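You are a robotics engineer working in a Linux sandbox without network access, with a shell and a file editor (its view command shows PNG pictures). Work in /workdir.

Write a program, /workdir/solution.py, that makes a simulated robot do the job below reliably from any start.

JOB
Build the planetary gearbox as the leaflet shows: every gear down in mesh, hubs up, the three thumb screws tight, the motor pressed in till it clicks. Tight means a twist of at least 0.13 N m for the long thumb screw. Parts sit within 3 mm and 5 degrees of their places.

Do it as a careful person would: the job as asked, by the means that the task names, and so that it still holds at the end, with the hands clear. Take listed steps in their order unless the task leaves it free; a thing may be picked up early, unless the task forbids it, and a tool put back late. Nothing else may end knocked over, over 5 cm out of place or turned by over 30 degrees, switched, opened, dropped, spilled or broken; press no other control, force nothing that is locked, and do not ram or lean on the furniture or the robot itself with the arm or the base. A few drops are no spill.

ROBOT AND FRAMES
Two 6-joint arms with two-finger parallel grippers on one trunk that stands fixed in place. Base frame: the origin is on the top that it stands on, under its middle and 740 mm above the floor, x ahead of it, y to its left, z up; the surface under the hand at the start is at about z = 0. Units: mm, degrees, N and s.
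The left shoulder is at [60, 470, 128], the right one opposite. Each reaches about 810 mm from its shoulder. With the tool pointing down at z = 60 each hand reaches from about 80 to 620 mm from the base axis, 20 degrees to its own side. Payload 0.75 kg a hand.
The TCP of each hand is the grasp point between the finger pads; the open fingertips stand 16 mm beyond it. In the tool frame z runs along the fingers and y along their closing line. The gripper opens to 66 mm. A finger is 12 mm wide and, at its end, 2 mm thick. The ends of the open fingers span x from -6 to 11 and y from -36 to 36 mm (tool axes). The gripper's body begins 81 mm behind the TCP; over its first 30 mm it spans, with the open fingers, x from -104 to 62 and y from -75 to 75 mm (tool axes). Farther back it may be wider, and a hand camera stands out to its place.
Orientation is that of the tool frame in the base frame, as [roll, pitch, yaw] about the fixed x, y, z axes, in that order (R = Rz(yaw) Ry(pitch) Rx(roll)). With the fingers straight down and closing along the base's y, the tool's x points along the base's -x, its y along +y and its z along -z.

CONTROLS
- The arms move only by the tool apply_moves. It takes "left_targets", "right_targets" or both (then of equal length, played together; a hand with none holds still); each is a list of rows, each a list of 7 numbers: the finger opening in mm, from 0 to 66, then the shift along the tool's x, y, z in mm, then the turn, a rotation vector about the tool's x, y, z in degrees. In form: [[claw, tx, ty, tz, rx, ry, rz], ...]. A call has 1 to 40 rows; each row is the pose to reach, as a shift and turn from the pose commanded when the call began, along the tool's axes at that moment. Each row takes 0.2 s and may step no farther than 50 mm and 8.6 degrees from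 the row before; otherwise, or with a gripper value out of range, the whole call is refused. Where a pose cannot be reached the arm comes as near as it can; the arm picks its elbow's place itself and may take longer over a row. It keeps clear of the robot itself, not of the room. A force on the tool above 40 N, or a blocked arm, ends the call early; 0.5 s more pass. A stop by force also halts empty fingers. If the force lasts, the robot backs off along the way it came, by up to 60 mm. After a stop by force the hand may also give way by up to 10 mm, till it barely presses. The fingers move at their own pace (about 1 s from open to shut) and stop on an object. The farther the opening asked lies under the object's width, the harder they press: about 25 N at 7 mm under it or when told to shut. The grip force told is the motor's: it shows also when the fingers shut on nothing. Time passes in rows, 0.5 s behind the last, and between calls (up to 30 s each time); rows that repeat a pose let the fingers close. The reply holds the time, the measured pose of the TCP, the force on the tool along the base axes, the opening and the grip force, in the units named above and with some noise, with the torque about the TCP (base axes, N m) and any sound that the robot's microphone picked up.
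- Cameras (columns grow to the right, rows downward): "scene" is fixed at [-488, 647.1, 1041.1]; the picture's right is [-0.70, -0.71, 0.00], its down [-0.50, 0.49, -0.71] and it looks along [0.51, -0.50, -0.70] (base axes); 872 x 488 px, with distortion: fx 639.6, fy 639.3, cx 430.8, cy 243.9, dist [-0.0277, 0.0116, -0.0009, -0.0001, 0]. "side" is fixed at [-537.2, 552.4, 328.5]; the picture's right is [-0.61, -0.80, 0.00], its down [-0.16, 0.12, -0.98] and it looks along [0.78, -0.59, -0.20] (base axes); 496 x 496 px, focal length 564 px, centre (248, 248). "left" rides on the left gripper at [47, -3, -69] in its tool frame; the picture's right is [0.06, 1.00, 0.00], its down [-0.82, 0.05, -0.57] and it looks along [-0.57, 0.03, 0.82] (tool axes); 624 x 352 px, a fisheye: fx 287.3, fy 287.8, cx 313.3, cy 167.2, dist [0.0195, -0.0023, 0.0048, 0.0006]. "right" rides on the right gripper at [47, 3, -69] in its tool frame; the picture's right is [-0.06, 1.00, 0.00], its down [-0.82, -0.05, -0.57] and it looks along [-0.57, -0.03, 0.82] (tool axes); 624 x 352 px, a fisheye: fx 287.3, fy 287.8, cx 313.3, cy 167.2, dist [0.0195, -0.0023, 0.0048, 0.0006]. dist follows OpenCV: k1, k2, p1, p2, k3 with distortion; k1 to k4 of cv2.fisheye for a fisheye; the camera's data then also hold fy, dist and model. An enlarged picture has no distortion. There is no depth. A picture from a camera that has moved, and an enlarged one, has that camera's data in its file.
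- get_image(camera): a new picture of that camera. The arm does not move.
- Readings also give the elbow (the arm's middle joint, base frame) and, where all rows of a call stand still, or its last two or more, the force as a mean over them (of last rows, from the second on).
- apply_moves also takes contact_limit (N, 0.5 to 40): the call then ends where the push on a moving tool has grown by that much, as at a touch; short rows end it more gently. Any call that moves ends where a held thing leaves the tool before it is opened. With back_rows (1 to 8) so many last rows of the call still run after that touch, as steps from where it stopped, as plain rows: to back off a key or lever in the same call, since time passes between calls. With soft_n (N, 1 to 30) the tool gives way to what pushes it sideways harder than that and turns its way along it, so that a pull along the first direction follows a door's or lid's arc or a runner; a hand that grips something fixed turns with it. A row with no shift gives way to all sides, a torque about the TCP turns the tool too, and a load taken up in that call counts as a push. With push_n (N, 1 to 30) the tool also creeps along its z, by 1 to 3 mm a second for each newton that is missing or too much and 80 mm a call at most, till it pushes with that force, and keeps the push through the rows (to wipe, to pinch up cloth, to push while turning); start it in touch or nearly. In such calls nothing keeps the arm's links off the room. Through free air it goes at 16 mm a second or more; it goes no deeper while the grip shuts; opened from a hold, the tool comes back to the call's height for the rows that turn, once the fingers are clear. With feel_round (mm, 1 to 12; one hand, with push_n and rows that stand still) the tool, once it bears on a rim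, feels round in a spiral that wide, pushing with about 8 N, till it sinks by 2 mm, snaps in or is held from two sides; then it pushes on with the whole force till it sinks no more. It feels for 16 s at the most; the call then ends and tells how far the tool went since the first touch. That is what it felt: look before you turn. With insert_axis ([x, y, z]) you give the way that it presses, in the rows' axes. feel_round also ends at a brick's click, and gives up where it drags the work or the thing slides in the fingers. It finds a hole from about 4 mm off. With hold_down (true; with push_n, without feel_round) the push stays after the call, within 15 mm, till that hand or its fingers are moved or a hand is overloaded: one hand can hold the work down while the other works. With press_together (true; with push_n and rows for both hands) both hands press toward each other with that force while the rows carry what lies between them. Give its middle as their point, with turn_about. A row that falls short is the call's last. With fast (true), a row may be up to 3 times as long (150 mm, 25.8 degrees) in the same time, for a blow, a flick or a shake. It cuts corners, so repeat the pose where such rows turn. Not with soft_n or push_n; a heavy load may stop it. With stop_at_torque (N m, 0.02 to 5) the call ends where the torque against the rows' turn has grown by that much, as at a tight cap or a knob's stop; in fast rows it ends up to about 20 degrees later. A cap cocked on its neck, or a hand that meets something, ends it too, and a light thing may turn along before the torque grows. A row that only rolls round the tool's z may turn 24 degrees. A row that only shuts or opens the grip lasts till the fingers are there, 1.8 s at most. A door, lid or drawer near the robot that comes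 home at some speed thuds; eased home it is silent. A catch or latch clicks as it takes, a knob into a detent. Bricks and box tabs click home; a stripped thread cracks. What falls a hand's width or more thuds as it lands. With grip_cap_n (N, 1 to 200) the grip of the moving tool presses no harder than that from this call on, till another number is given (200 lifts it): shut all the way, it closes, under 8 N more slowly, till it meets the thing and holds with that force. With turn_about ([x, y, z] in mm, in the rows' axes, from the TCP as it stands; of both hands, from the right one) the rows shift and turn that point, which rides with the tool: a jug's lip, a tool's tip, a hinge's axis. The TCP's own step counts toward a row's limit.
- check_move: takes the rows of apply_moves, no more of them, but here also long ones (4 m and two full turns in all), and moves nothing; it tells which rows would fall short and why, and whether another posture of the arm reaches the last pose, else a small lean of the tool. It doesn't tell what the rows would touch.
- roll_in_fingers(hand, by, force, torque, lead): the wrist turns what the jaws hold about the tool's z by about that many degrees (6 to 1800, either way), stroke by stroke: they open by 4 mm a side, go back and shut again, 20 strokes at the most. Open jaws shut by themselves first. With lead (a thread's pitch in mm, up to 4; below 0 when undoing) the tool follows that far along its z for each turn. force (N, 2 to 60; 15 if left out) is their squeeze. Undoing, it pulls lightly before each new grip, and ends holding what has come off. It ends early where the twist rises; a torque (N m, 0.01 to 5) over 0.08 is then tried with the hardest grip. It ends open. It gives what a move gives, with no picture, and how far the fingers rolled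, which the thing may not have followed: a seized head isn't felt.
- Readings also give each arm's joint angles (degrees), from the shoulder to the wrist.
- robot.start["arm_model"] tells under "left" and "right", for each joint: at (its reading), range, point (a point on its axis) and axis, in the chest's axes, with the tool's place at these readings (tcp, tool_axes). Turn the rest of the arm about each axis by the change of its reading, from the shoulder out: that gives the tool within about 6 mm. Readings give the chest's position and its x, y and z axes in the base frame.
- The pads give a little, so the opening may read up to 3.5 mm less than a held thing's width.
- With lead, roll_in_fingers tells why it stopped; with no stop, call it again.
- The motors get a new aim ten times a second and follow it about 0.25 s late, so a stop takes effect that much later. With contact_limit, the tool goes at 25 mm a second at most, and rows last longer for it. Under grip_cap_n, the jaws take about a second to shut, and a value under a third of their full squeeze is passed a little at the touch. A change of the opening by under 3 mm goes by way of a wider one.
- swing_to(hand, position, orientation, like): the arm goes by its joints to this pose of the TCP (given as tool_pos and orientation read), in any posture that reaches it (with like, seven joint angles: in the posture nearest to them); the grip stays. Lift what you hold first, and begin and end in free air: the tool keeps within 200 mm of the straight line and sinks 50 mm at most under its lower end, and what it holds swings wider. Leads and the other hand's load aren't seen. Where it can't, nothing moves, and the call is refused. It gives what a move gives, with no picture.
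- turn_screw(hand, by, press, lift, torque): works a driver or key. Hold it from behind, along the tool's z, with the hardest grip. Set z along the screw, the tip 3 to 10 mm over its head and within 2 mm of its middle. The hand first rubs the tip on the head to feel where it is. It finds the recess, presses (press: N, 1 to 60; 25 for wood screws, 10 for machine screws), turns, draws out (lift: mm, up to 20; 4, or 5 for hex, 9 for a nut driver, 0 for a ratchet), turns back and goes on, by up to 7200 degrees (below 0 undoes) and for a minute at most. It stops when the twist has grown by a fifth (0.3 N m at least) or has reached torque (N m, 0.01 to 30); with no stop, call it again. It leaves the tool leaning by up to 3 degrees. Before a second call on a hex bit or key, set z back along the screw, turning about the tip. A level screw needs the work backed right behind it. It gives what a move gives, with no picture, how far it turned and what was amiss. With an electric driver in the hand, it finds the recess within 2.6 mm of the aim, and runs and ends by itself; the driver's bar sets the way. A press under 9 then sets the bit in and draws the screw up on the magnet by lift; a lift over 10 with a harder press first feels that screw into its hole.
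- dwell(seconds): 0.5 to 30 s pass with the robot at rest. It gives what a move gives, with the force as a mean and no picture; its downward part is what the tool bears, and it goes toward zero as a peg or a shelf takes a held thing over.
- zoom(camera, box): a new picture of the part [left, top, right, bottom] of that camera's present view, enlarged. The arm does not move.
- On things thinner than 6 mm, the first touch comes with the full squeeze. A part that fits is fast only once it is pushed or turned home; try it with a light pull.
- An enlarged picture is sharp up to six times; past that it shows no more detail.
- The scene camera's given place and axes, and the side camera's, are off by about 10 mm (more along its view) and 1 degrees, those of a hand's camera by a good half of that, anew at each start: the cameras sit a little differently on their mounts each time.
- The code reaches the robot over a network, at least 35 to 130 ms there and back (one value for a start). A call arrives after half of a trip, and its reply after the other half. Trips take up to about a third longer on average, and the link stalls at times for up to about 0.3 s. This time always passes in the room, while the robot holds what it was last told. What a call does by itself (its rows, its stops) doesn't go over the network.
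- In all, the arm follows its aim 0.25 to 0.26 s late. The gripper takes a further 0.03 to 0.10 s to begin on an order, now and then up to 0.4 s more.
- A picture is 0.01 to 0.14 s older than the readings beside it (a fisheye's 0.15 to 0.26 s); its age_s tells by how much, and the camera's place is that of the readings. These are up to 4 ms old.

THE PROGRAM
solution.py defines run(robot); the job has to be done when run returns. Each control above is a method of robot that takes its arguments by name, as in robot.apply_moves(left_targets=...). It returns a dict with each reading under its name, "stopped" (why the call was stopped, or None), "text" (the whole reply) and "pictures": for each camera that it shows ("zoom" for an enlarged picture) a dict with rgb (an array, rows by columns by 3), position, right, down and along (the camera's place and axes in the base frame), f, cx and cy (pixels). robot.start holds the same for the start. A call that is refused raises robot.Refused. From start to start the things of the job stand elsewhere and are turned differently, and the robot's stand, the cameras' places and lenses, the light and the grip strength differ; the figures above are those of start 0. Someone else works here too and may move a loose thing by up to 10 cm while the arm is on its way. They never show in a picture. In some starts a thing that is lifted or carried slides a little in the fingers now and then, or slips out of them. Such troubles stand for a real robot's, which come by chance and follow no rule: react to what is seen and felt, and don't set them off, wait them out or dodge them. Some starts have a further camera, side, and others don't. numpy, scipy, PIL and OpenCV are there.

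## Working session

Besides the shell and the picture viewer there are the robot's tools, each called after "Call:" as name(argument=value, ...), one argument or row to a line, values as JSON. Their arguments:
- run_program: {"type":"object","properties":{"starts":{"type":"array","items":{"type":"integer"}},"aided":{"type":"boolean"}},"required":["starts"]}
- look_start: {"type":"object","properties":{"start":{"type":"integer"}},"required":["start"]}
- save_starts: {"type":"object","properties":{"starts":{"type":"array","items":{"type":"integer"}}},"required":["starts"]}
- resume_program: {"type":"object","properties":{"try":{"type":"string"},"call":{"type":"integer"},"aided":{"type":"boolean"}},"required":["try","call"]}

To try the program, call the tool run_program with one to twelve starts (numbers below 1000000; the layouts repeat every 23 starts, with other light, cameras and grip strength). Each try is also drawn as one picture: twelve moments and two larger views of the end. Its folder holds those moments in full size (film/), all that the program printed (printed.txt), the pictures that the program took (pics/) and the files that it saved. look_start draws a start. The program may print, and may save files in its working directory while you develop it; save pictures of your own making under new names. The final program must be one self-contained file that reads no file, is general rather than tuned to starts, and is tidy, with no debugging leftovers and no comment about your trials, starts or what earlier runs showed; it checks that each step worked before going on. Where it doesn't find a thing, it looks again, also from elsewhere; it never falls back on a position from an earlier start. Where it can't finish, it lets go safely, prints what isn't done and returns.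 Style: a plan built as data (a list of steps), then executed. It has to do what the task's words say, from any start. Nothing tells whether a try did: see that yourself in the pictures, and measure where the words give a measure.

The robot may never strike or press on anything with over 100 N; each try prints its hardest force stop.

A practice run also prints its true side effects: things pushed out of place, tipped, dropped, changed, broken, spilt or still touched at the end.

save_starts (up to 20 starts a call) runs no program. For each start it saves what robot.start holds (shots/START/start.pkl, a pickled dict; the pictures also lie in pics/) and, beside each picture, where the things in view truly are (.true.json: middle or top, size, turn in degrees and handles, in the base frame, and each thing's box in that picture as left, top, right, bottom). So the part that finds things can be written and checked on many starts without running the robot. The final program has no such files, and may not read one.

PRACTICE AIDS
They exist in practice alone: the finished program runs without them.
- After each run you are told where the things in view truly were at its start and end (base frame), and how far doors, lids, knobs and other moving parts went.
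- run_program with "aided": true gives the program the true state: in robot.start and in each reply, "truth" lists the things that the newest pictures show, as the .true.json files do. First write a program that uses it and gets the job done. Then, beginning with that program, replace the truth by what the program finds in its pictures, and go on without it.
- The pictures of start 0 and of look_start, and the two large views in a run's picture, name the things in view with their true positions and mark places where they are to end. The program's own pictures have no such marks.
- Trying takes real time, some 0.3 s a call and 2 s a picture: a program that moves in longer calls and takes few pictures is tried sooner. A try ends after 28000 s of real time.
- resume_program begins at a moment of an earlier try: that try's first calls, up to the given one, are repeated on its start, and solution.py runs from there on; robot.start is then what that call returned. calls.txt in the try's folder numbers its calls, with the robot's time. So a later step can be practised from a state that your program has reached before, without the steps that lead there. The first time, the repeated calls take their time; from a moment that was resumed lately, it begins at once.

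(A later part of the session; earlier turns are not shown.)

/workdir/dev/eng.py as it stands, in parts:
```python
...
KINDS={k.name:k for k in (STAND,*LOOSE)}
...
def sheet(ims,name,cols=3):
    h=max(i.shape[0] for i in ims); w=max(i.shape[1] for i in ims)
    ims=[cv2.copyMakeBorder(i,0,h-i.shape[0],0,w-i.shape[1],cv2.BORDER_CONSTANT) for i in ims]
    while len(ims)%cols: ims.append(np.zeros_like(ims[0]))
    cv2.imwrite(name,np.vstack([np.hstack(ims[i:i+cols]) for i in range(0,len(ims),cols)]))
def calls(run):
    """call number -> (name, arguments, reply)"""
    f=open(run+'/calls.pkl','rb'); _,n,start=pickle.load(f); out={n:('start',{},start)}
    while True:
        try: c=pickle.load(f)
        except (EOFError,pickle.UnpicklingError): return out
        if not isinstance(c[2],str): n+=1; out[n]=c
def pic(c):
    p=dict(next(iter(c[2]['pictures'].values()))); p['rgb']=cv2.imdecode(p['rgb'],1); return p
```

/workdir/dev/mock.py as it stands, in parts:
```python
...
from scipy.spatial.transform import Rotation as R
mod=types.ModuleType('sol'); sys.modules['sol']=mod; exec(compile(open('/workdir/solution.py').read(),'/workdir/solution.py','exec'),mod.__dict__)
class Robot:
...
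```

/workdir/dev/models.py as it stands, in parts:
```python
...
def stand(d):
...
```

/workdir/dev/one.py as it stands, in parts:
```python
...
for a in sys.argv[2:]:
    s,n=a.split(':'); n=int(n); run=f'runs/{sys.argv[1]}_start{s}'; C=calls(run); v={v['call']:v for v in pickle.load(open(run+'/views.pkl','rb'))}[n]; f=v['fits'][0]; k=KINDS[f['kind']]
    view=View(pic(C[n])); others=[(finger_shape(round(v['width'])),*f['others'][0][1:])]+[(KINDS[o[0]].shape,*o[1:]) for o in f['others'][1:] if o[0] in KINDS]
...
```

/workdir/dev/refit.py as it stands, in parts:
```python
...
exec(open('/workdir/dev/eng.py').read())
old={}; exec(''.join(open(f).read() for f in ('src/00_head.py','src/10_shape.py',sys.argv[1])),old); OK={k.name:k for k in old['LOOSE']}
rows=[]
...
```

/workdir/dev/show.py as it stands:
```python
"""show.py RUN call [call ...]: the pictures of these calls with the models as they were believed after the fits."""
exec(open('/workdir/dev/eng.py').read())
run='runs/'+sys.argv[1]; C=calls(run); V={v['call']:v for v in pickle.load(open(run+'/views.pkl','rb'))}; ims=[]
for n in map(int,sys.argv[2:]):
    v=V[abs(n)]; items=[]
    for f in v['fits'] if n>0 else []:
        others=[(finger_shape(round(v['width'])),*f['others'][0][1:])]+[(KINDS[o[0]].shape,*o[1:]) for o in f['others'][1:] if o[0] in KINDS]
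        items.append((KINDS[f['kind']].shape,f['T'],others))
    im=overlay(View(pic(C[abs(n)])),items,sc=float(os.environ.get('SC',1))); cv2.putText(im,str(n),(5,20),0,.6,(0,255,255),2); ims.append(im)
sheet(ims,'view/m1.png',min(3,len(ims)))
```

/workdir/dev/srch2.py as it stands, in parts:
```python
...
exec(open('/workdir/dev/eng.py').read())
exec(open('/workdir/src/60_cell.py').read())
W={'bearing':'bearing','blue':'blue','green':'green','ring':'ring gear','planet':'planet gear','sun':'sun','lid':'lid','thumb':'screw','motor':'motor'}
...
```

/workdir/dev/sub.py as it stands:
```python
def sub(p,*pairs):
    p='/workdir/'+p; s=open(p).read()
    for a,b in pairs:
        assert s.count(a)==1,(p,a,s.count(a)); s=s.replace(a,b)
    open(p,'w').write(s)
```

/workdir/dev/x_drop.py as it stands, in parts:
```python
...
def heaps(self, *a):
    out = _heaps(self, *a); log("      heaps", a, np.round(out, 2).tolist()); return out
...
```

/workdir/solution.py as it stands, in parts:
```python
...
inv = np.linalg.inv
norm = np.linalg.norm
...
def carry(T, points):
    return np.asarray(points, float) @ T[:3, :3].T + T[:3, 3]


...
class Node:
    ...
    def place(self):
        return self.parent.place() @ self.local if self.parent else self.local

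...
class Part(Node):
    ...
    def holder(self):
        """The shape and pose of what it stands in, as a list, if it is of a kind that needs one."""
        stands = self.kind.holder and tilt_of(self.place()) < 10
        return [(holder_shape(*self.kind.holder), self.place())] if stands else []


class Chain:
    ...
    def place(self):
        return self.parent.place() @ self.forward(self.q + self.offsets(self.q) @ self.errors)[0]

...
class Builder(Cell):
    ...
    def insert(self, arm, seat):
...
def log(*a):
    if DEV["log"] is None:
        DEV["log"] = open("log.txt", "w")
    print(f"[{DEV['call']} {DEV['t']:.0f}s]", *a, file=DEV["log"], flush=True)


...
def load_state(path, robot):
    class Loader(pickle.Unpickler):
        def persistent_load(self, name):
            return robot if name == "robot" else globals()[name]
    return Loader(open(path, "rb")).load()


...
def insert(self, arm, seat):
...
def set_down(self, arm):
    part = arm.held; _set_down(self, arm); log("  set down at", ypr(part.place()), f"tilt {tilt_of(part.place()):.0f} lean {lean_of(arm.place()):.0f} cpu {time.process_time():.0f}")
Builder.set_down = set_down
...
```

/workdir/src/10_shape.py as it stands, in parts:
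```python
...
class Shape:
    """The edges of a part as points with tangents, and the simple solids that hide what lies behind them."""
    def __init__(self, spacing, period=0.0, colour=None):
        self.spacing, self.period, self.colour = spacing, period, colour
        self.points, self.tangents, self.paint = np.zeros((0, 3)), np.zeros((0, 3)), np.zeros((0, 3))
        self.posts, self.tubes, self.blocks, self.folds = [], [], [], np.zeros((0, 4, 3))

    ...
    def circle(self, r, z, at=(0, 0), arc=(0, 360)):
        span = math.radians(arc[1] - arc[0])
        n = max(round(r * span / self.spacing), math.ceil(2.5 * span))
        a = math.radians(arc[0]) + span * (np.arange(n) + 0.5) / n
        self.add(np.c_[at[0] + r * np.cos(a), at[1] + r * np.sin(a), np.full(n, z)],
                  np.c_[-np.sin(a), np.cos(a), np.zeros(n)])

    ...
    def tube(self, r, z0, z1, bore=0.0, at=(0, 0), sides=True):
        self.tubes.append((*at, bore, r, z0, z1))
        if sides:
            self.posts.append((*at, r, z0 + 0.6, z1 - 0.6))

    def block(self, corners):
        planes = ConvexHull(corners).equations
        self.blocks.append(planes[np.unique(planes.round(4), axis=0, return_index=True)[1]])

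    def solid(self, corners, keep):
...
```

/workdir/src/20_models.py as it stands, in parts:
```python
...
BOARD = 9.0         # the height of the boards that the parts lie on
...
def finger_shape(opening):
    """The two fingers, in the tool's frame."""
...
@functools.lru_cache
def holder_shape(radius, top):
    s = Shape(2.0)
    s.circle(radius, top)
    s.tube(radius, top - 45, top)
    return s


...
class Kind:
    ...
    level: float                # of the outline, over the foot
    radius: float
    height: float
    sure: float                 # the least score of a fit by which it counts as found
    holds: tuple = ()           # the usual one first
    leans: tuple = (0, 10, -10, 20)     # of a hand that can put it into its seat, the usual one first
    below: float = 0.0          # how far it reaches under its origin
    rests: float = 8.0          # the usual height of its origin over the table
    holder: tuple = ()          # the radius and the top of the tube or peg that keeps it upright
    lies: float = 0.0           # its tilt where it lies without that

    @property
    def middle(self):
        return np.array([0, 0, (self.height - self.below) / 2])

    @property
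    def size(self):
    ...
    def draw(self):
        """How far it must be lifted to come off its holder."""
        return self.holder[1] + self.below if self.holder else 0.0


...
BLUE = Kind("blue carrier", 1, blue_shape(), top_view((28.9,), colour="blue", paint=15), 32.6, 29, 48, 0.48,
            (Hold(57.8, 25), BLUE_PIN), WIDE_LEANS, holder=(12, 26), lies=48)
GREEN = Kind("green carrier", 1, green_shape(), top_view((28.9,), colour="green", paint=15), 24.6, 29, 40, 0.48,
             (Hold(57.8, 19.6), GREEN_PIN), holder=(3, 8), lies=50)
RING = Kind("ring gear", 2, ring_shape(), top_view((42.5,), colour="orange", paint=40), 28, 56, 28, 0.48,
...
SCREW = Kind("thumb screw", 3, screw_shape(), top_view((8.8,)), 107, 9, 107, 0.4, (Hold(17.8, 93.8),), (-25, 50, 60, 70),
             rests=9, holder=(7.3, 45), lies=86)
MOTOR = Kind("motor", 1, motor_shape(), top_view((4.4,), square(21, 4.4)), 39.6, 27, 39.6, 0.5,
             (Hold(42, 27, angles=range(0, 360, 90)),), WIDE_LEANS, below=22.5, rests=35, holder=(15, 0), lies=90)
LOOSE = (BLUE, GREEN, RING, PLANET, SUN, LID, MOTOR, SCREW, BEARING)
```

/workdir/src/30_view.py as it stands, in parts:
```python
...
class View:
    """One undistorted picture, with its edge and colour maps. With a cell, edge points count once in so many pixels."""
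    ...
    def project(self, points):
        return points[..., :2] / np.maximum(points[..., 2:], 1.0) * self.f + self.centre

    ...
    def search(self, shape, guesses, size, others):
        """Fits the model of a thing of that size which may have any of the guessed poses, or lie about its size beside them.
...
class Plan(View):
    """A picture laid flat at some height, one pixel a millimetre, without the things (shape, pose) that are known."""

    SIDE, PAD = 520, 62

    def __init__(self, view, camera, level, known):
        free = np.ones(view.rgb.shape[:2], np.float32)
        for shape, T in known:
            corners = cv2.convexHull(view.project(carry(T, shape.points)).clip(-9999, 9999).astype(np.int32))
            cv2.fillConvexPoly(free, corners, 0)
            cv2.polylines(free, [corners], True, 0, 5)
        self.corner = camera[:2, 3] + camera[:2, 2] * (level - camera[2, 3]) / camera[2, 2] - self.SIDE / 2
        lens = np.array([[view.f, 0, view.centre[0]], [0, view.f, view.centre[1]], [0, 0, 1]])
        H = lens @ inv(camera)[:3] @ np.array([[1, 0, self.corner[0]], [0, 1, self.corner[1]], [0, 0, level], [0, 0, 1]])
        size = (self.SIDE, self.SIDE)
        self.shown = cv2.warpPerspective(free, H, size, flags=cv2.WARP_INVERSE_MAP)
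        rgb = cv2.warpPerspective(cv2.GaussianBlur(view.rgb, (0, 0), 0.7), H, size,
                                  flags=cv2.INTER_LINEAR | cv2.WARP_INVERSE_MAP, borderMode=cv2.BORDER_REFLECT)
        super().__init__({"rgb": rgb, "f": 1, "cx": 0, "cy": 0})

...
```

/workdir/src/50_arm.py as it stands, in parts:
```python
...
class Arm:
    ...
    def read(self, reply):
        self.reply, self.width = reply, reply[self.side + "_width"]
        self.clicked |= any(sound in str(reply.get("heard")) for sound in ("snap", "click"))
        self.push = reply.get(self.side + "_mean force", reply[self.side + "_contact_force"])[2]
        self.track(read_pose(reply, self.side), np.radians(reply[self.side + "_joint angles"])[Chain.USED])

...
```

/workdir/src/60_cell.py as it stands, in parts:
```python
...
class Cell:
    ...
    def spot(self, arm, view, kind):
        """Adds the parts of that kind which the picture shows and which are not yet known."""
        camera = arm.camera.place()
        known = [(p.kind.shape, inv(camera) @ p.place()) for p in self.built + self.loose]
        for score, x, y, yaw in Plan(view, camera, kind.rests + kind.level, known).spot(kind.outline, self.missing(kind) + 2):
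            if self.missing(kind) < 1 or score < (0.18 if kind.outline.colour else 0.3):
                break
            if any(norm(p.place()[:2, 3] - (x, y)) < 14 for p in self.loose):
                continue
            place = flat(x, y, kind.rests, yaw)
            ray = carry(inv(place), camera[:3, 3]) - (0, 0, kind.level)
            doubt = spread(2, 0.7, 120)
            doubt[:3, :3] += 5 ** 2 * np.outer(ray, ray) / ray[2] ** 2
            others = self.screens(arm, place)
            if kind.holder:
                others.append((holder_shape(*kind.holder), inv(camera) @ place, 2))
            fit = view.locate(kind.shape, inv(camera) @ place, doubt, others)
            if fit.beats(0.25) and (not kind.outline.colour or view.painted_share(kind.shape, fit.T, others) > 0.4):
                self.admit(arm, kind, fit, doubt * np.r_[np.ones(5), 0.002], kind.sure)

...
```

```bash
cd /workdir; for s in 100 101 102 104 107; do echo "== $s"; awk '/TUMBLE motor/{p=1} p' runs/028_start$s/log.txt | grep "DROP\|identify\|search\|fit motor\|heaps" | head -17 | cut -c1-150 | sed 's/ paint.* d \[/ d [/; s/ chi.*//' | cut -c1-140; done
```

```text
== 100
[735 1329s] DROP motor [ 206.61 -184.56   91.31] yaw -0.3 tilt [-0.71 12.41]
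[742 1340s]       heaps ('dark', 27, 8) [[0.48, 263.29, -48.11], [0.45, 213.29, -330.11], [0.44, 244.29, -212.11], [0.39, 249.29, -349.11], 
[742 1340s]     identify motor at 244 -212 4
[745 1345s]       search: 0.56 n272 paint 1.0 4.0s
[746 1345s]       fit motor: 0.48 n437 d [-0.01 -1.13  0.19] [ 0.27 -0.15  0.24]
[748 1354s]       fit motor: 0.29 n470 d [-5.16 -3.99 12.96] [ 0.64 -0.38 -0.29]
[749 1354s]       fit motor: 0.37 n513 d [-12.84  -7.23  22.55] [-0.52  0.09 -0.33]
[749 1354s]       fit motor: 0.16 n457 d [ 0.51 -0.59  2.23] [ 0.05 -0.28  5.06]
[749 1354s]       fit motor: 0.22 n460 d [  5.83  -1.16 -12.32] [-0.14 -0.57  2.26]
[751 1358s]       heaps ('dark', 27, 8) [[0.48, 266.82, -12.18], [0.46, 249.82, -190.18], [0.44, 208.82, -292.18], [0.39, 294.82, -329.18], 
[751 1358s]     identify motor at 250 -190 4
[754 1362s]       search: 0.60 n297 paint 1.0 3.5s
[755 1362s]       fit motor: 0.46 n467 d [-0.83 -0.21 -0.35] [-0.18  0.02  0.61]
[757 1371s]       fit motor: 0.18 n458 d [-0.63  1.03  2.78] [-0.1  -0.34 -0.51]
[757 1371s]       fit motor: 0.19 n461 d [-1.06  1.13  3.82] [-0.33 -0.05 -0.69]
[757 1371s]       fit motor: 0.20 n499 d [  5.14  -2.08 -12.6 ] [-0.12 -0.51  1.76]
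[759 1375s]       heaps ('dark', 27, 8) [[0.46, 115.53, -326.65], [0.37, 173.53, -357.65], [0.37, 125.53, -287.65], [0.37, 100.53, -86.65], 
== 101
[719 1318s] DROP motor [ 195.87 -241.7    91.64] yaw -1.0 tilt [ -1.  -12.1]
[726 1330s]       heaps ('dark', 27, 8) [[0.47, 210.79, -114.5], [0.44, 369.79, -441.5], [0.4, 331.79, -428.5], [0.38, 88.79, -385.5], [0.35
[726 1330s]     identify motor at 89 -385 4
[728 1332s]       fit motor: 0.22 n427 d [ 5.46  3.81 -5.23] [0.7  0.64 1.31]
[728 1332s]       fit motor: 0.24 n512 d [-13.02   0.07  13.39] [ 0.07  1.08 -5.61]
[728 1332s]       fit motor: 0.32 n267 d [  1.35   0.66 -27.97] [-0.07  0.14 -1.33]
[729 1332s]       fit motor: 0.29 n267 d [-0.11  0.17 -1.6 ] [-0.21  0.11  0.12]
[731 1338s]       heaps ('dark', 27, 8) [[0.52, 118.91, -428.41], [0.47, 252.91, -179.41], [0.44, 407.91, -508.41], [0.42, 275.91, -346.41],
[731 1338s]     identify motor at 276 -346 4
[734 1343s]       search: 0.25 n317 paint 0.7 4.0s
[734 1343s]     identify motor at 119 -428 4
[734 1343s]     identify motor at 103 -391 4
[736 1353s]       fit motor: 0.25 n503 d [  4.78   3.84 -10.74] [-0.15  0.1  -0.55]
[736 1353s]       fit motor: 0.11 n518 d [-3.22  2.26  6.66] [ 0.07  0.01 -0.7 ]
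[738 1358s]       heaps ('dark', 27, 8) [[0.46, 236.12, -18.11], [0.44, 385.12, -346.11], [0.4, 347.12, -333.11], [0.38, 275.12, -9.11], [0.
[738 1358s]     identify motor at 275 -228 4
[741 1364s]       search: 0.13 n115 paint 0.5 3.5s
== 102
[653 1155s] DROP motor [ 195.16 -184.08   90.71] yaw 0.2 tilt [-0.88 -5.33]
[660 1166s]       heaps ('dark', 27, 8) [[0.43, 211.38, -338.45], [0.4, 327.38, -375.45], [0.4, 365.38, -388.45], [0.39, 289.38, -362.45], [
[662 1168s]       fit motor: 0.25 n334 d [ 19.19  12.25 -21.13] [ 0.2  -0.36 -9.56]
[663 1168s]       fit motor: 0.17 n421 d [ 7.21  5.   -9.73] [-0.51  1.38  0.98]
[663 1168s]       fit motor: 0.28 n429 d [-6.58  1.2  -1.27] [ 0.15 -0.14 -2.01]
[664 1168s]       fit motor: 0.22 n430 d [ 1.41  0.64 -0.09] [ 0.6  -1.03 -0.19]
[664 1168s]       fit motor: 0.29 n267 d [ -0.27   0.64 -17.13] [-0.21 -0.    3.03]
[665 1168s]       fit motor: 0.28 n267 d [  1.     1.41 -13.91] [-0.29  0.16 -0.  ]
[667 1174s]       heaps ('dark', 27, 8) [[0.42, 249.72, -313.33], [0.4, 341.72, -343.33], [0.4, 379.72, -356.33], [0.39, 282.72, -10.33], [0
[667 1174s]     identify motor at 265 -195 4
[670 1178s]       search: 0.17 n229 paint 0.7 3.2s
[672 1185s]       fit motor: 0.35 n528 d [-1.47  3.79 -2.92] [ 4.71 -0.12  6.96]
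[673 1185s]       fit motor: 0.34 n512 d [-0.44  0.32  0.47] [ 0.95 -0.02  0.14]
[673 1185s]       fit motor: 0.30 n512 d [ 7.22  2.4  -3.65] [ 4.43 -0.09  1.54]
[674 1185s]       fit motor: 0.31 n512 d [5.28 0.3  3.6 ] [ 1.2   0.83 -0.39]
[674 1185s]       fit motor: 0.29 n372 d [ -3.37   2.35 -17.14] [ 0.25 -0.5   3.09]
[675 1185s]       fit motor: 0.35 n452 d [ -3.59   3.33 -13.45] [-0.31  0.48 -0.24]
== 104
[686 1204s] DROP motor [ 217.15 -239.51   91.33] yaw -0.7 tilt [-1.02 14.15]
[693 1215s]       heaps ('dark', 27, 8) [[0.48, 230.05, -111.96], [0.45, 235.05, -388.96], [0.41, 273.05, -401.96], [0.41, 268.05, -98.96], 
[695 1217s]       fit motor: 0.23 n454 d [-4.81 -0.35  8.66] [0.   0.12 3.66]
[695 1217s]       fit motor: 0.25 n530 d [-11.71   3.71  15.  ] [ 0.34  0.78 -6.97]
[695 1217s]       fit motor: 0.23 n457 d [-4.38 -1.12  6.25] [-0.83 -0.22 -2.21]
[697 1222s]       heaps ('dark', 27, 8) [[0.52, 122.63, -428.44], [0.46, 242.63, -180.44], [0.41, 247.63, -455.44], [0.39, 324.63, -485.44],
[697 1222s]     identify motor at 123 -428 4
[701 1224s]       fit motor: 0.37 n529 d [-7.15  2.36  0.48] [4.53 1.31 3.  ]
[702 1224s]       fit motor: 0.36 n513 d [-1.73  0.52  1.98] [ 0.96  1.05 -0.03]
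[702 1224s]       fit motor: 0.33 n529 d [-3.36  1.43  2.76] [4.13 1.07 3.43]
[703 1224s]       fit motor: 0.30 n512 d [ 0.29  0.81 -0.73] [ 1.4   0.46 -0.54]
[703 1224s]       fit motor: 0.22 n464 d [-7.68 -4.68  9.22] [ -0.73   0.95 -16.32]
[705 1230s]       heaps ('dark', 27, 8) [[0.48, 254.23, -14.6], [0.41, 209.23, -283.6], [0.39, 293.23, -4.6], [0.35, 304.23, -329.6], [0.35,
[705 1230s]     identify motor at 237 -255 4
[708 1234s]       search: 0.20 n281 paint 0.6 2.9s
[710 1242s]       fit motor: 0.38 n530 d [-1.6  8.3 -0.4] [-1.22  2.75 -0.17]
[711 1242s]       fit motor: 0.35 n513 d [-0.04 -0.28  0.57] [-0.56  0.68 -0.43]
== 107
[731 1318s] DROP motor [ 175.12 -201.92   91.81] yaw 0.5 tilt [-0.52 11.92]
[738 1330s]       heaps ('dark', 27, 8) [[0.44, 188.61, -88.91], [0.43, 232.61, -66.91], [0.43, 216.61, -227.91], [0.43, 186.61, -344.91], [
[738 1330s]     identify motor at 217 -228 4
[741 1334s]       search: 0.49 n289 paint 1.0 3.3s
[742 1334s]       fit motor: 0.39 n439 d [ 0.09 -0.59  0.06] [ 0.22 -0.24  0.13]
[744 1342s]       fit motor: 0.19 n457 d [-0.45  1.18  2.42] [ 0.32 -0.47 -3.43]
[744 1342s]       fit motor: 0.19 n457 d [-0.48  0.23  2.96] [-0.38  0.25 -2.81]
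[744 1342s]       fit motor: 0.23 n458 d [-1.31  4.52 11.31] [0.85 0.12 2.56]
[746 1347s]       heaps ('dark', 27, 8) [[0.48, 240.24, -22.23], [0.41, 279.24, -12.23], [0.39, 252.24, -312.23], [0.37, 318.24, -3.23], [0.
[748 1349s]       fit motor: 0.30 n525 d [-0.38 -0.41  2.71] [0.44 1.53 0.85]
[749 1349s]       fit motor: 0.27 n513 d [ 0.08 -8.44 -2.32] [-0.5   0.1  -0.52]
[749 1349s]       fit motor: 0.21 n476 d [ 5.82 -9.6  -9.18] [ 0.02 -0.15  2.42]
[749 1349s]       fit motor: 0.39 n526 d [ 0.2  11.85 13.4 ] [1.12 1.5  0.63]
[750 1349s]       fit motor: 0.34 n513 d [ 0.12 -0.07 -0.4 ] [ 0.67  0.18 -0.31]
[752 1354s]       heaps ('dark', 27, 8) [[0.45, 128.59, -330.22], [0.44, 237.59, -33.22], [0.39, 219.59, -370.22], [0.37, 257.59, -383.22], 
[752 1354s]     identify motor at 12 -46 4
[757 1360s]       search: 0.21 n275 paint 0.6 3.9s
```

```bash
cd /workdir; python3 dev/show.py 028_start100 742 751 746 -746 748 755; cp view/m1.png view/m2.png; python3 - <<'EOF'
exec(open('/workdir/dev/eng.py').read())
ims=[]
for s,ns in ((101,(726,731,738)),(102,(660,667,670)),(104,(693,697,708)),(107,(738,742,746))):
    C=calls(f'runs/028_start{s}')
    for n in ns:
        im=cv2.resize(pic(C[n])['rgb'][...,::-1],(400,400),interpolation=cv2.INTER_AREA); cv2.putText(im,f'{s}:{n}',(5,20),0,.6,(0,255,255),2); ims.append(im)
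sheet(ims,'view/m1.png',4)
EOF
```

```text
(no output)
```

View /workdir/view/m1.png

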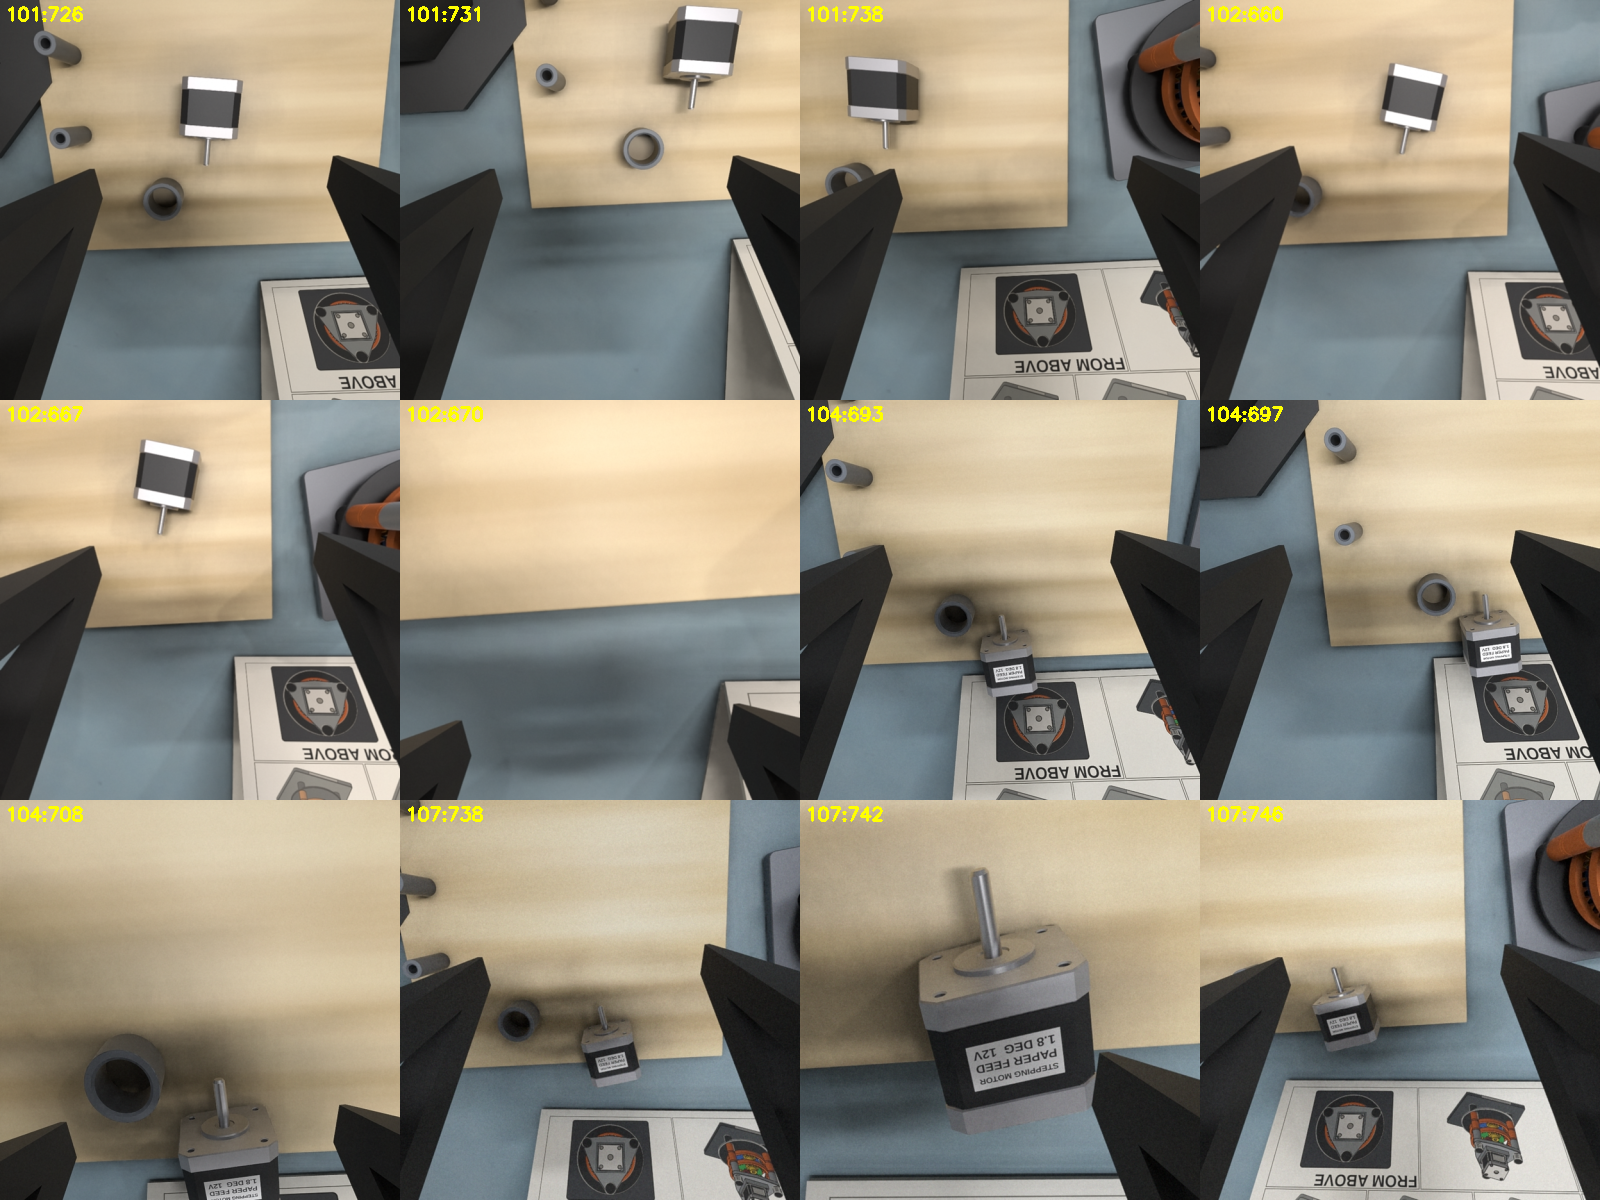

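```bash
cd /workdir; python3 - <<'EOF'
import sys; sys.path.insert(0,'dev')
from sub import sub
sub('src/10_shape.py',
 ("self.posts, self.tubes, self.blocks, self.folds = [], [], [], np.zeros((0, 4, 3))","self.posts, self.tubes, self.blocks, self.corners, self.folds = [], [], [], [], np.zeros((0, 4, 3))"),
 ("        planes = ConvexHull(corners).equations\n        self.blocks","        planes = ConvexHull(corners).equations\n        self.corners.append(corners)\n        self.blocks"))
sub('src/20_models.py',
 ('''def holder_shape(radius, top):
    s = Shape(2.0)
    s.circle(radius, top)
    s.tube(radius, top - 45, top)
''','''def holder_shape(radius, foot, top):
    s = Shape(2.0)
    s.circle(radius, foot)
    s.circle(radius, top)
    s.tube(radius, foot, top)
'''),
 ("# the radius and the top of the tube","# the radius, foot and top of the tube"),
 ("self.holder[1] + self.below","self.holder[2] + self.below"),
 ("holder=(12, 26)","holder=(12, 0, 26)"),("holder=(3, 8)","holder=(3, 0, 8)"),("holder=(7.3, 45)","holder=(7.3, 0, 45)"),("holder=(15, 0)","holder=(15, -26, 0)"))
sub('src/30_view.py',
 ("without the things (shape, pose) that are known.","without the things that are known, each given by its points."),
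 ('''        for shape, T in known:
            corners = cv2.convexHull(view.project(carry(T, shape.points)).clip(-9999, 9999).astype(np.int32))''',
  '''        for points in known:
            corners = cv2.convexHull(view.project(carry(inv(camera), points)).clip(-9999, 9999).astype(np.int32))'''))
sub('src/60_cell.py',
 ("known = [(p.kind.shape, inv(camera) @ p.place()) for p in self.built + self.loose]","known = [carry(p.place(), p.kind.shape.points) for p in self.built + self.loose]"))
EOF
cat > dev/mkwide.py <<'EOF'
"""collects the wide pictures of the hunts, with what was known then, into /tmp/wides2.pkl"""
import sys,types,re,glob,pickle,numpy as np
exec(open('/workdir/dev/eng.py').read())
out=[]
for run in sorted(glob.glob('/workdir/runs/028_start*')):
    mod=types.ModuleType('sol'); sys.modules['sol']=mod; exec(compile(open(run+'/solution.py').read(),'s','exec'),mod.__dict__)
    L=open(run+'/log.txt').read().split('\n'); C=None; V={v['call']:v for v in pickle.load(open(run+'/views.pkl','rb'))}
    index=None; drop=None
    for i,l in enumerate(L):
        m=re.match(r'\[(\d+) ',l)
        if not m: continue
        n=int(m[1])
        m=re.search(r'===== (\d+) ',l)
        if m: index=int(m[1]); drop=None
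        m=re.search(r'DROP ([a-z ]+) \[(.*?)\]',l)
        if m: drop=dict(kind=m[1],fell=np.array(m[2].split(),float),count=0,i=i)
        if 'set down at' in l or 'inspect width' in l: drop=None
        if drop and 'heaps' in l and drop['count']<4:
            drop['count']+=1; C=C or calls(run)
            cell=mod.load_state(glob.glob(f'{run}/state_{index:02d}_*.pkl')[0],None)[0]
            same=[p for p in cell.loose if p.kind.name==drop['kind']]; part=min(same,key=lambda p:norm(p.place()[:2,3]-cell.stand.place()[:2,3]))
            things=[(p.kind.name,p.place()) for p in cell.built+cell.loose if p is not part]
            holders=[(k.name,T) for k,T in cell.homes if k.holder]
            truth=next((np.array(re.search(r'\[(.*?)\]',x.split('TRUTH')[1])[1].replace(',',' ').split(),float) for x in L[drop['i']:drop['i']+150] if 'TRUTH' in x and int(x.split()[0][1:])>=n-1),None)
            out.append(dict(run=run[-3:],call=n,kind=drop['kind'],fell=drop['fell'],pic=pic(C[n]),camera=V[n]['camera'],tool=V[n]['tool'],things=things,holders=holders,front=cell.front,truth=truth))
pickle.dump(out,open('/tmp/wides2.pkl','wb'))
for r in out: print(r['run'],r['call'],r['kind'],r['fell'][:2],r['truth'])
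EOF
python3 dev/mkwide.py 2>&1 | awk '{k=$1" "$3; if(!(k in s)) print; s[k]=1}' | cut -c1-120
```

```text
100 742 motor [ 206.61 -184.56] None
101 190 planet gear [  40.31 -108.59] None
101 379 sun gear [ 98.93 101.87] [65. 74. 11.]
101 492 lid [ 194.88 -163.6 ] [ 204. -161.   32.]
101 726 motor [ 195.87 -241.7 ] None
102 459 thumb screw [ 131.03 -248.9 ] [  63. -190.   15.]
102 660 motor [ 195.16 -184.08] None
103 122 blue carrier [ 95.63 188.43] [ 93. 187.  33.]
103 436 lid [ 191.68 -146.48] [ 210. -146.   32.]
103 517 thumb screw [  86.14 -234.32] [ 129. -276.   15.]
104 203 planet gear [  82.6  -117.78] None
104 423 sun gear [131.42 123.42] [120. 128.  24.]
104 693 motor [ 217.15 -239.51] None
105 114 blue carrier [117.66 238.96] [141. 349.  33.]
105 373 green carrier [109.07 142.14] [134. 107.  28.]
105 621 sun gear [160.77 132.23] [162. 133.  24.]
105 729 thumb screw [ 159.58 -200.5 ] [ 186. -193.   15.]
105 1061 motor [ 219.32 -166.61] None
106 148 ring gear [216.63 144.79] None
106 236 planet gear [  82.54 -127.31] [124. 134.  29.]
106 322 green carrier [121.9  134.79] [124. 134.  29.]
106 529 lid [ 220.29 -125.14] [ 248. -144.   29.]
106 798 motor [ 181.04 -127.04] None
107 164 ring gear [147.82 127.61] None
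107 244 planet gear [  47.86 -105.13] None
107 738 motor [ 175.12 -201.92] None
108 146 blue carrier [ 89.67 186.55] [ 58. 170.  29.]
108 458 lid [ 186.77 -136.77] [ 197. -116.   29.]
108 542 thumb screw [ 109.32 -256.51] [  69. -208.   15.]
109 129 blue carrier [ 91.75 172.9 ] [103. 219.  39.]
111 153 ring gear [158.06 166.23] None
111 456 sun gear [163.14 125.78] [181. 117.  24.]
111 514 lid [ 194.84 -149.5 ] [ 199. -143.   29.]
111 774 motor [ 197.28 -237.41] None
```

```bash
cd /workdir; cat > dev/heap2.py <<'EOF'
exec(open('/workdir/dev/eng.py').read())
R_=[r for r in pickle.load(open('/tmp/wides2.pkl','rb')) if r['kind'].startswith(sys.argv[1])][::int(sys.argv[2])]
ims=[]
for r in R_[:20]:
    kind=KINDS[r['kind']]; view=View(r['pic']); cam=r['camera']
    known=[carry(T,KINDS[k].shape.points) for k,T in r['things']]+[carry(T,holder_shape(*KINDS[k].holder).points) for k,T in r['holders']]
    known+=[carry(r['tool'],c) for c in finger_shape(66).corners]
    plan=Plan(view,cam,BOARD+10,known); im=np.ascontiguousarray(r['pic']['rgb'][...,::-1])
    for colour,size,col in ((None,kind.radius,(0,0,255)),(kind.shape.colour,min(kind.radius,16),(0,255,0))):
        H=plan.heaps(colour,size,14); fell=r['fell']
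        H=[h for h in H if h[1]<r['front']+20 and norm(np.abs(h[1:])-(60,470))>125 and norm(h[1:])>60]
        H=sorted(H,key=lambda h:-h[0]/(100+norm(h[1:]-fell[:2])))[:4]
        for i,(s,x,y) in enumerate(H):
            p=view.project(carry(inv(cam),[x,y,19])).astype(int); cv2.circle(im,tuple(p),26-5*i,col,3 if i==0 else 1); cv2.putText(im,f'{i}:{s:.2f}',tuple(p+(20,20 if colour else -10)),0,.7,col,2)
    cv2.putText(im,f"{r['run']}:{r['call']}",(5,30),0,1,(0,255,255),2); ims.append(cv2.resize(im,(380,380),interpolation=cv2.INTER_AREA))
sheet(ims,'view/m1.png',5)
EOF
python3 dev/heap2.py motor 1
```

```text
(no output)
```

View /workdir/view/m1.png

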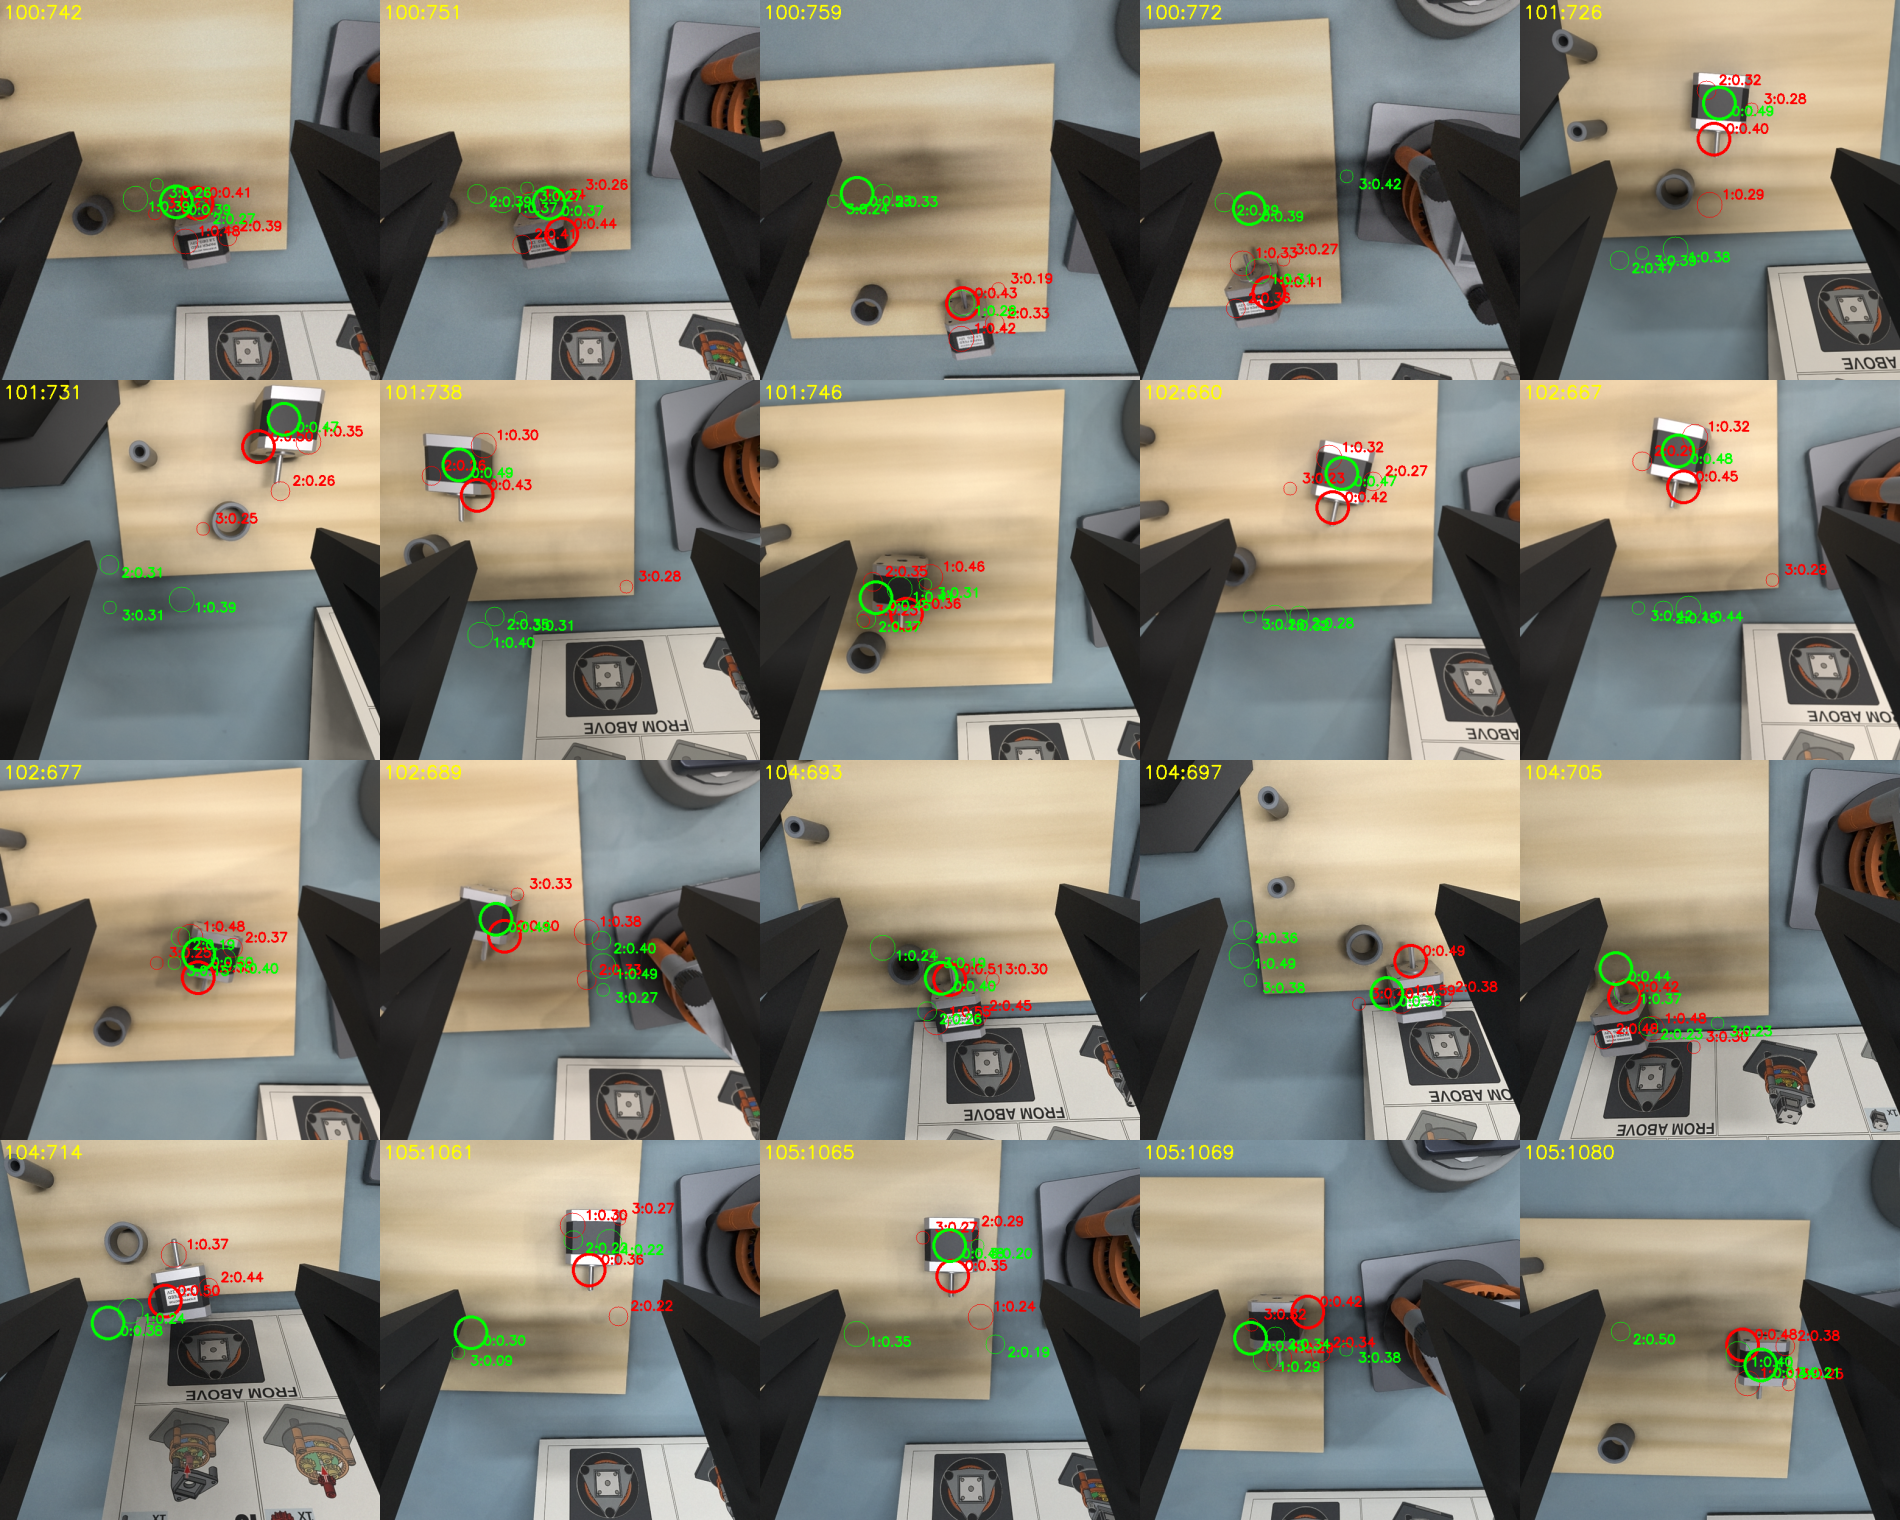

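```bash
cd /workdir; python3 dev/heap2.py thumb 1; for s in 103 105 108; do echo "== $s"; awk '/TUMBLE thumb/{p=1} /===== 17/{p=0} p' runs/028_start$s/log.txt | grep "DROP\|identify\|search\|TRUTH\|admit\|TROUBLE\|choose_grip\|set down\|RESULT\|  grip\|inspect w" | head -30 | cut -c1-175 ; done
```

```text
== 103
[510 836s] DROP thumb screw [  86.14 -234.32   68.68] yaw -0.8 tilt [8.34 8.82]
[511 838s]   grip (66,) width 66.0 force 0.1 tips [ 101.94 -247.84  161.05] F [ 0.03 -3.13 -1.84]
[513 841s]   grip (5.800000000000001,) width 5.2 force 0.1 tips [ 100.35 -249.67  188.47] F [ 0.06 -0.63 -3.14]
[514 843s]   grip (23.8,) width 24.2 force 0.0 tips [ 100.35 -249.57  188.77] F [ 0.24 -1.09 -2.63]
[517 849s]       TRUTH long thumb screw [129.0, -276.0, 15.0] tilt 86 z [-1.0, 32.0]
[521 854s]     identify thumb screw at 157 -309 4
[524 859s]       search: 0.60 n149 paint 1.0 1.3s
[528 865s]   admit thumb screw missing 0 [  89.83 -237.71   12.37] yaw -49.3 tilt [-5.06 86.15] tilt 86 span [ 9.4 28.3]
[529 865s]   choose_grip w 17.8 lean in part 110 take [ 158.87 -307.97   15.52] facing 132 lean 26 put facing None cpu 115.0
[536 878s]   grip (5.800000000000001,) width 16.4 force 32.9 tips [ 159.28 -306.63   15.78] F [0.04 0.36 3.74]
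[538 881s]       TRUTH long thumb screw [128.0, -279.0, 70.0] tilt 86 z [54.0, 86.0]
[538 881s]   inspect width 16.4 tips in part [ 1.88  0.59 97.24] [87.87  0.47 19.96] yaw 164.3 tilt [-30.41 106.28]
[546 900s]   grip (31.8,) width 31.5 force 0.0 tips [ -32.37 -192.71   14.16] F [0.07 0.1  1.64]
[547 902s]   set down at [  65.17 -192.17   11.31] yaw 164.2 tilt [-23.48  83.59] tilt 87 lean 24 cpu 116
[549 907s]       TRUTH long thumb screw [11.0, -193.0, 12.0] tilt 90 z [-1.0, 24.0]
[557 916s]     identify thumb screw at -31 -197 4
[560 920s]       search: 0.48 n120 paint 1.0 1.2s
[561 920s]   admit thumb screw missing 1 [  19.53 -346.79    8.04] yaw -0.6 tilt [-0.21 -0.68] tilt 1 span [  8.6 115.1]
[565 930s]     identify thumb screw at 35 -35 4
[570 930s]     identify thumb screw at 44 -25 4
[575 930s]     identify thumb screw at 162 -87 4
[578 934s]       search: 0.30 n111 paint 0.8 1.8s
[586 949s]     identify thumb screw at 187 -311 4
[589 953s]       search: 0.30 n100 paint 0.5 1.1s
[589 953s]     identify thumb screw at 193 -90 4
[592 960s]       search: 0.34 n147 paint 1.0 2.2s
[600 977s]     identify thumb screw at 208 -310 4
[603 980s]       search: 0.34 n141 paint 0.6 1.1s
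[603 980s]     identify thumb screw at 195 -308 4
[606 983s]       search: 0.28 n98 paint 0.5 1.2s
== 105
[722 1239s] DROP thumb screw [ 159.58 -200.5    69.33] yaw -3.0 tilt [8.77 8.78]
[723 1241s]   grip (66,) width 65.7 force 0.1 tips [ 174.69 -216.75  161.72] F [-0.43 -1.71 -0.32]
[725 1244s]   grip (5.800000000000001,) width 6.3 force 0.1 tips [ 173.64 -218.35  190.44] F [ 0.1  -0.16 -2.71]
[726 1246s]   grip (23.8,) width 23.4 force 0.1 tips [ 173.35 -218.12  190.64] F [ 0.66  0.76 -2.03]
[729 1252s]       TRUTH long thumb screw [186.0, -193.0, 15.0] tilt 86 z [-1.0, 31.0]
[729 1252s]     identify thumb screw at 223 -219 4
[732 1256s]       search: 0.62 n154 paint 1.0 1.3s
[736 1262s]   admit thumb screw missing 1 [  60.79 -355.09   10.96] yaw 9.4 tilt [-1.53  0.16] tilt 2 span [ 11.5 118.2]
[736 1262s]     identify thumb screw at 123 -357 4
[736 1262s]     identify thumb screw at 97 -372 4
[740 1271s]     identify thumb screw at 225 -219 4
[743 1275s]       search: 0.60 n150 paint 1.0 1.2s
[747 1281s]   admit thumb screw missing 0 [ 142.84 -162.53   12.84] yaw -34.1 tilt [-0.19 86.46] tilt 86 span [ 9.7 28.4]
[748 1281s]   choose_grip w 17.8 lean in part 80 take [ 223.06 -216.57   15.36] facing 146 lean 6 put facing None cpu 212.6
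[758 1302s]   grip (5.800000000000001,) width 16.5 force 22.0 tips [ 222.27 -215.87   16.19] F [0.58 1.16 2.86]
[759 1304s]   TROUBLE in pick : the right arm did not get through: stopped in row 10 (right hand): the held thing left the tool; the commanded pose is now the measured one
[760 1305s]   grip (23.8,) width 24.0 force 0.1 tips [ 221.54 -217.15   71.78] F [-0.11 -1.03  0.15]
[766 1318s]       TRUTH long thumb screw [171.0, -213.0, 15.0] tilt 86 z [2.0, 28.0]
[766 1318s]     identify thumb screw at 124 -354 4
[770 1323s]     identify thumb screw at 227 -107 4
[773 1327s]       search: 0.17 n90 paint 1.0 1.6s
[773 1327s]     identify thumb screw at 248 -108 4
[776 1331s]       search: 0.37 n112 paint 0.6 1.6s
[777 1331s]   admit thumb screw missing 1 [  60.78 -355.07   11.02] yaw 9.3 tilt [-1.53  0.16] tilt 2 span [ 11.5 118.2]
[777 1331s]     identify thumb screw at 301 -239 4
[780 1337s]       search: 0.43 n93 paint 1.0 1.1s
[781 1337s]   admit thumb screw missing 1 [  60.78 -355.07   11.02] yaw 9.3 tilt [-1.53  0.16] tilt 2 span [ 11.5 118.2]
[785 1347s]     identify thumb screw at 200 -248 4
[788 1351s]       search: 0.61 n151 paint 1.0 1.3s
[792 1357s]   admit thumb screw missing 0 [ 136.66 -172.11   13.09] yaw -48.7 tilt [ 1.16 86.3 ] tilt 86 span [10.1 29. ]
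== 108
[535 936s] DROP thumb screw [ 109.32 -256.51   69.29] yaw 2.5 tilt [-1.99 -1.08]
[536 939s]   grip (66,) width 65.9 force 0.0 tips [ 108.87 -255.37  164.21] F [ 0.07 -0.37 -0.19]
[538 942s]   grip (5.800000000000001,) width 6.6 force 0.1 tips [ 109.85 -255.27  192.49] F [-0.11 -0.39 -2.83]
[539 943s]   grip (23.8,) width 23.8 force 0.1 tips [ 109.85 -255.17  192.59] F [ 0.1   1.63 -1.45]
[542 950s]       TRUTH long thumb screw [69.0, -208.0, 15.0] tilt 86 z [-1.0, 31.0]
[542 950s]     identify thumb screw at 39 -175 4
[545 954s]       search: 0.04 n133 paint 0.0 1.3s
[545 954s]     identify thumb screw at -6 -395 4
[549 962s]     identify thumb screw at 151 -352 4
[552 967s]       search: 0.31 n118 paint 1.0 1.3s
[552 967s]     identify thumb screw at 4 -409 4
[556 976s]     identify thumb screw at 40 -175 4
[559 979s]       search: 0.06 n164 paint 0.2 1.3s
[559 979s]     identify thumb screw at -0 -51 4
[564 979s]     identify thumb screw at 13 -50 4
[569 986s]       search: 0.32 n128 paint 0.4 1.7s
[573 997s]     identify thumb screw at 149 -353 4
[576 1002s]       search: 0.31 n123 paint 1.0 1.3s
[584 1016s]     identify thumb screw at 216 -307 4
[587 1020s]       search: 0.39 n125 paint 1.0 1.2s
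[588 1020s]   admit thumb screw missing 1 [  26.6  -354.45   10.41] yaw 2.1 tilt [-0.16  0.44] tilt 0 span [ 11.  117.5]
[588 1020s]     identify thumb screw at 203 -306 4
[591 1024s]       search: 0.13 n111 paint 0.6 1.1s
[591 1024s]     identify thumb screw at 65 -380 4
[599 1039s]     identify thumb screw at 41 -175 4
[602 1043s]       search: 0.44 n145 paint 1.0 1.2s
[606 1049s]   admit thumb screw missing 0 [ 104.1  -249.46   11.62] yaw 132.6 tilt [ 3.83 86.26] tilt 86 span [ 8.7 27.4]
[609 1049s]   choose_grip w 17.8 lean in part 50 take [  42.82 -176.82   15.01] facing -49 lean 36 put facing None cpu 176.8
[618 1069s]   grip (5.800000000000001,) width 16.4 force 24.6 tips [  42.53 -177.88   16.3 ] F [-0.17 -0.52  1.99]
[620 1072s]       TRUTH long thumb screw [67.0, -211.0, 69.0] tilt 87 z [53.0, 85.0]
```

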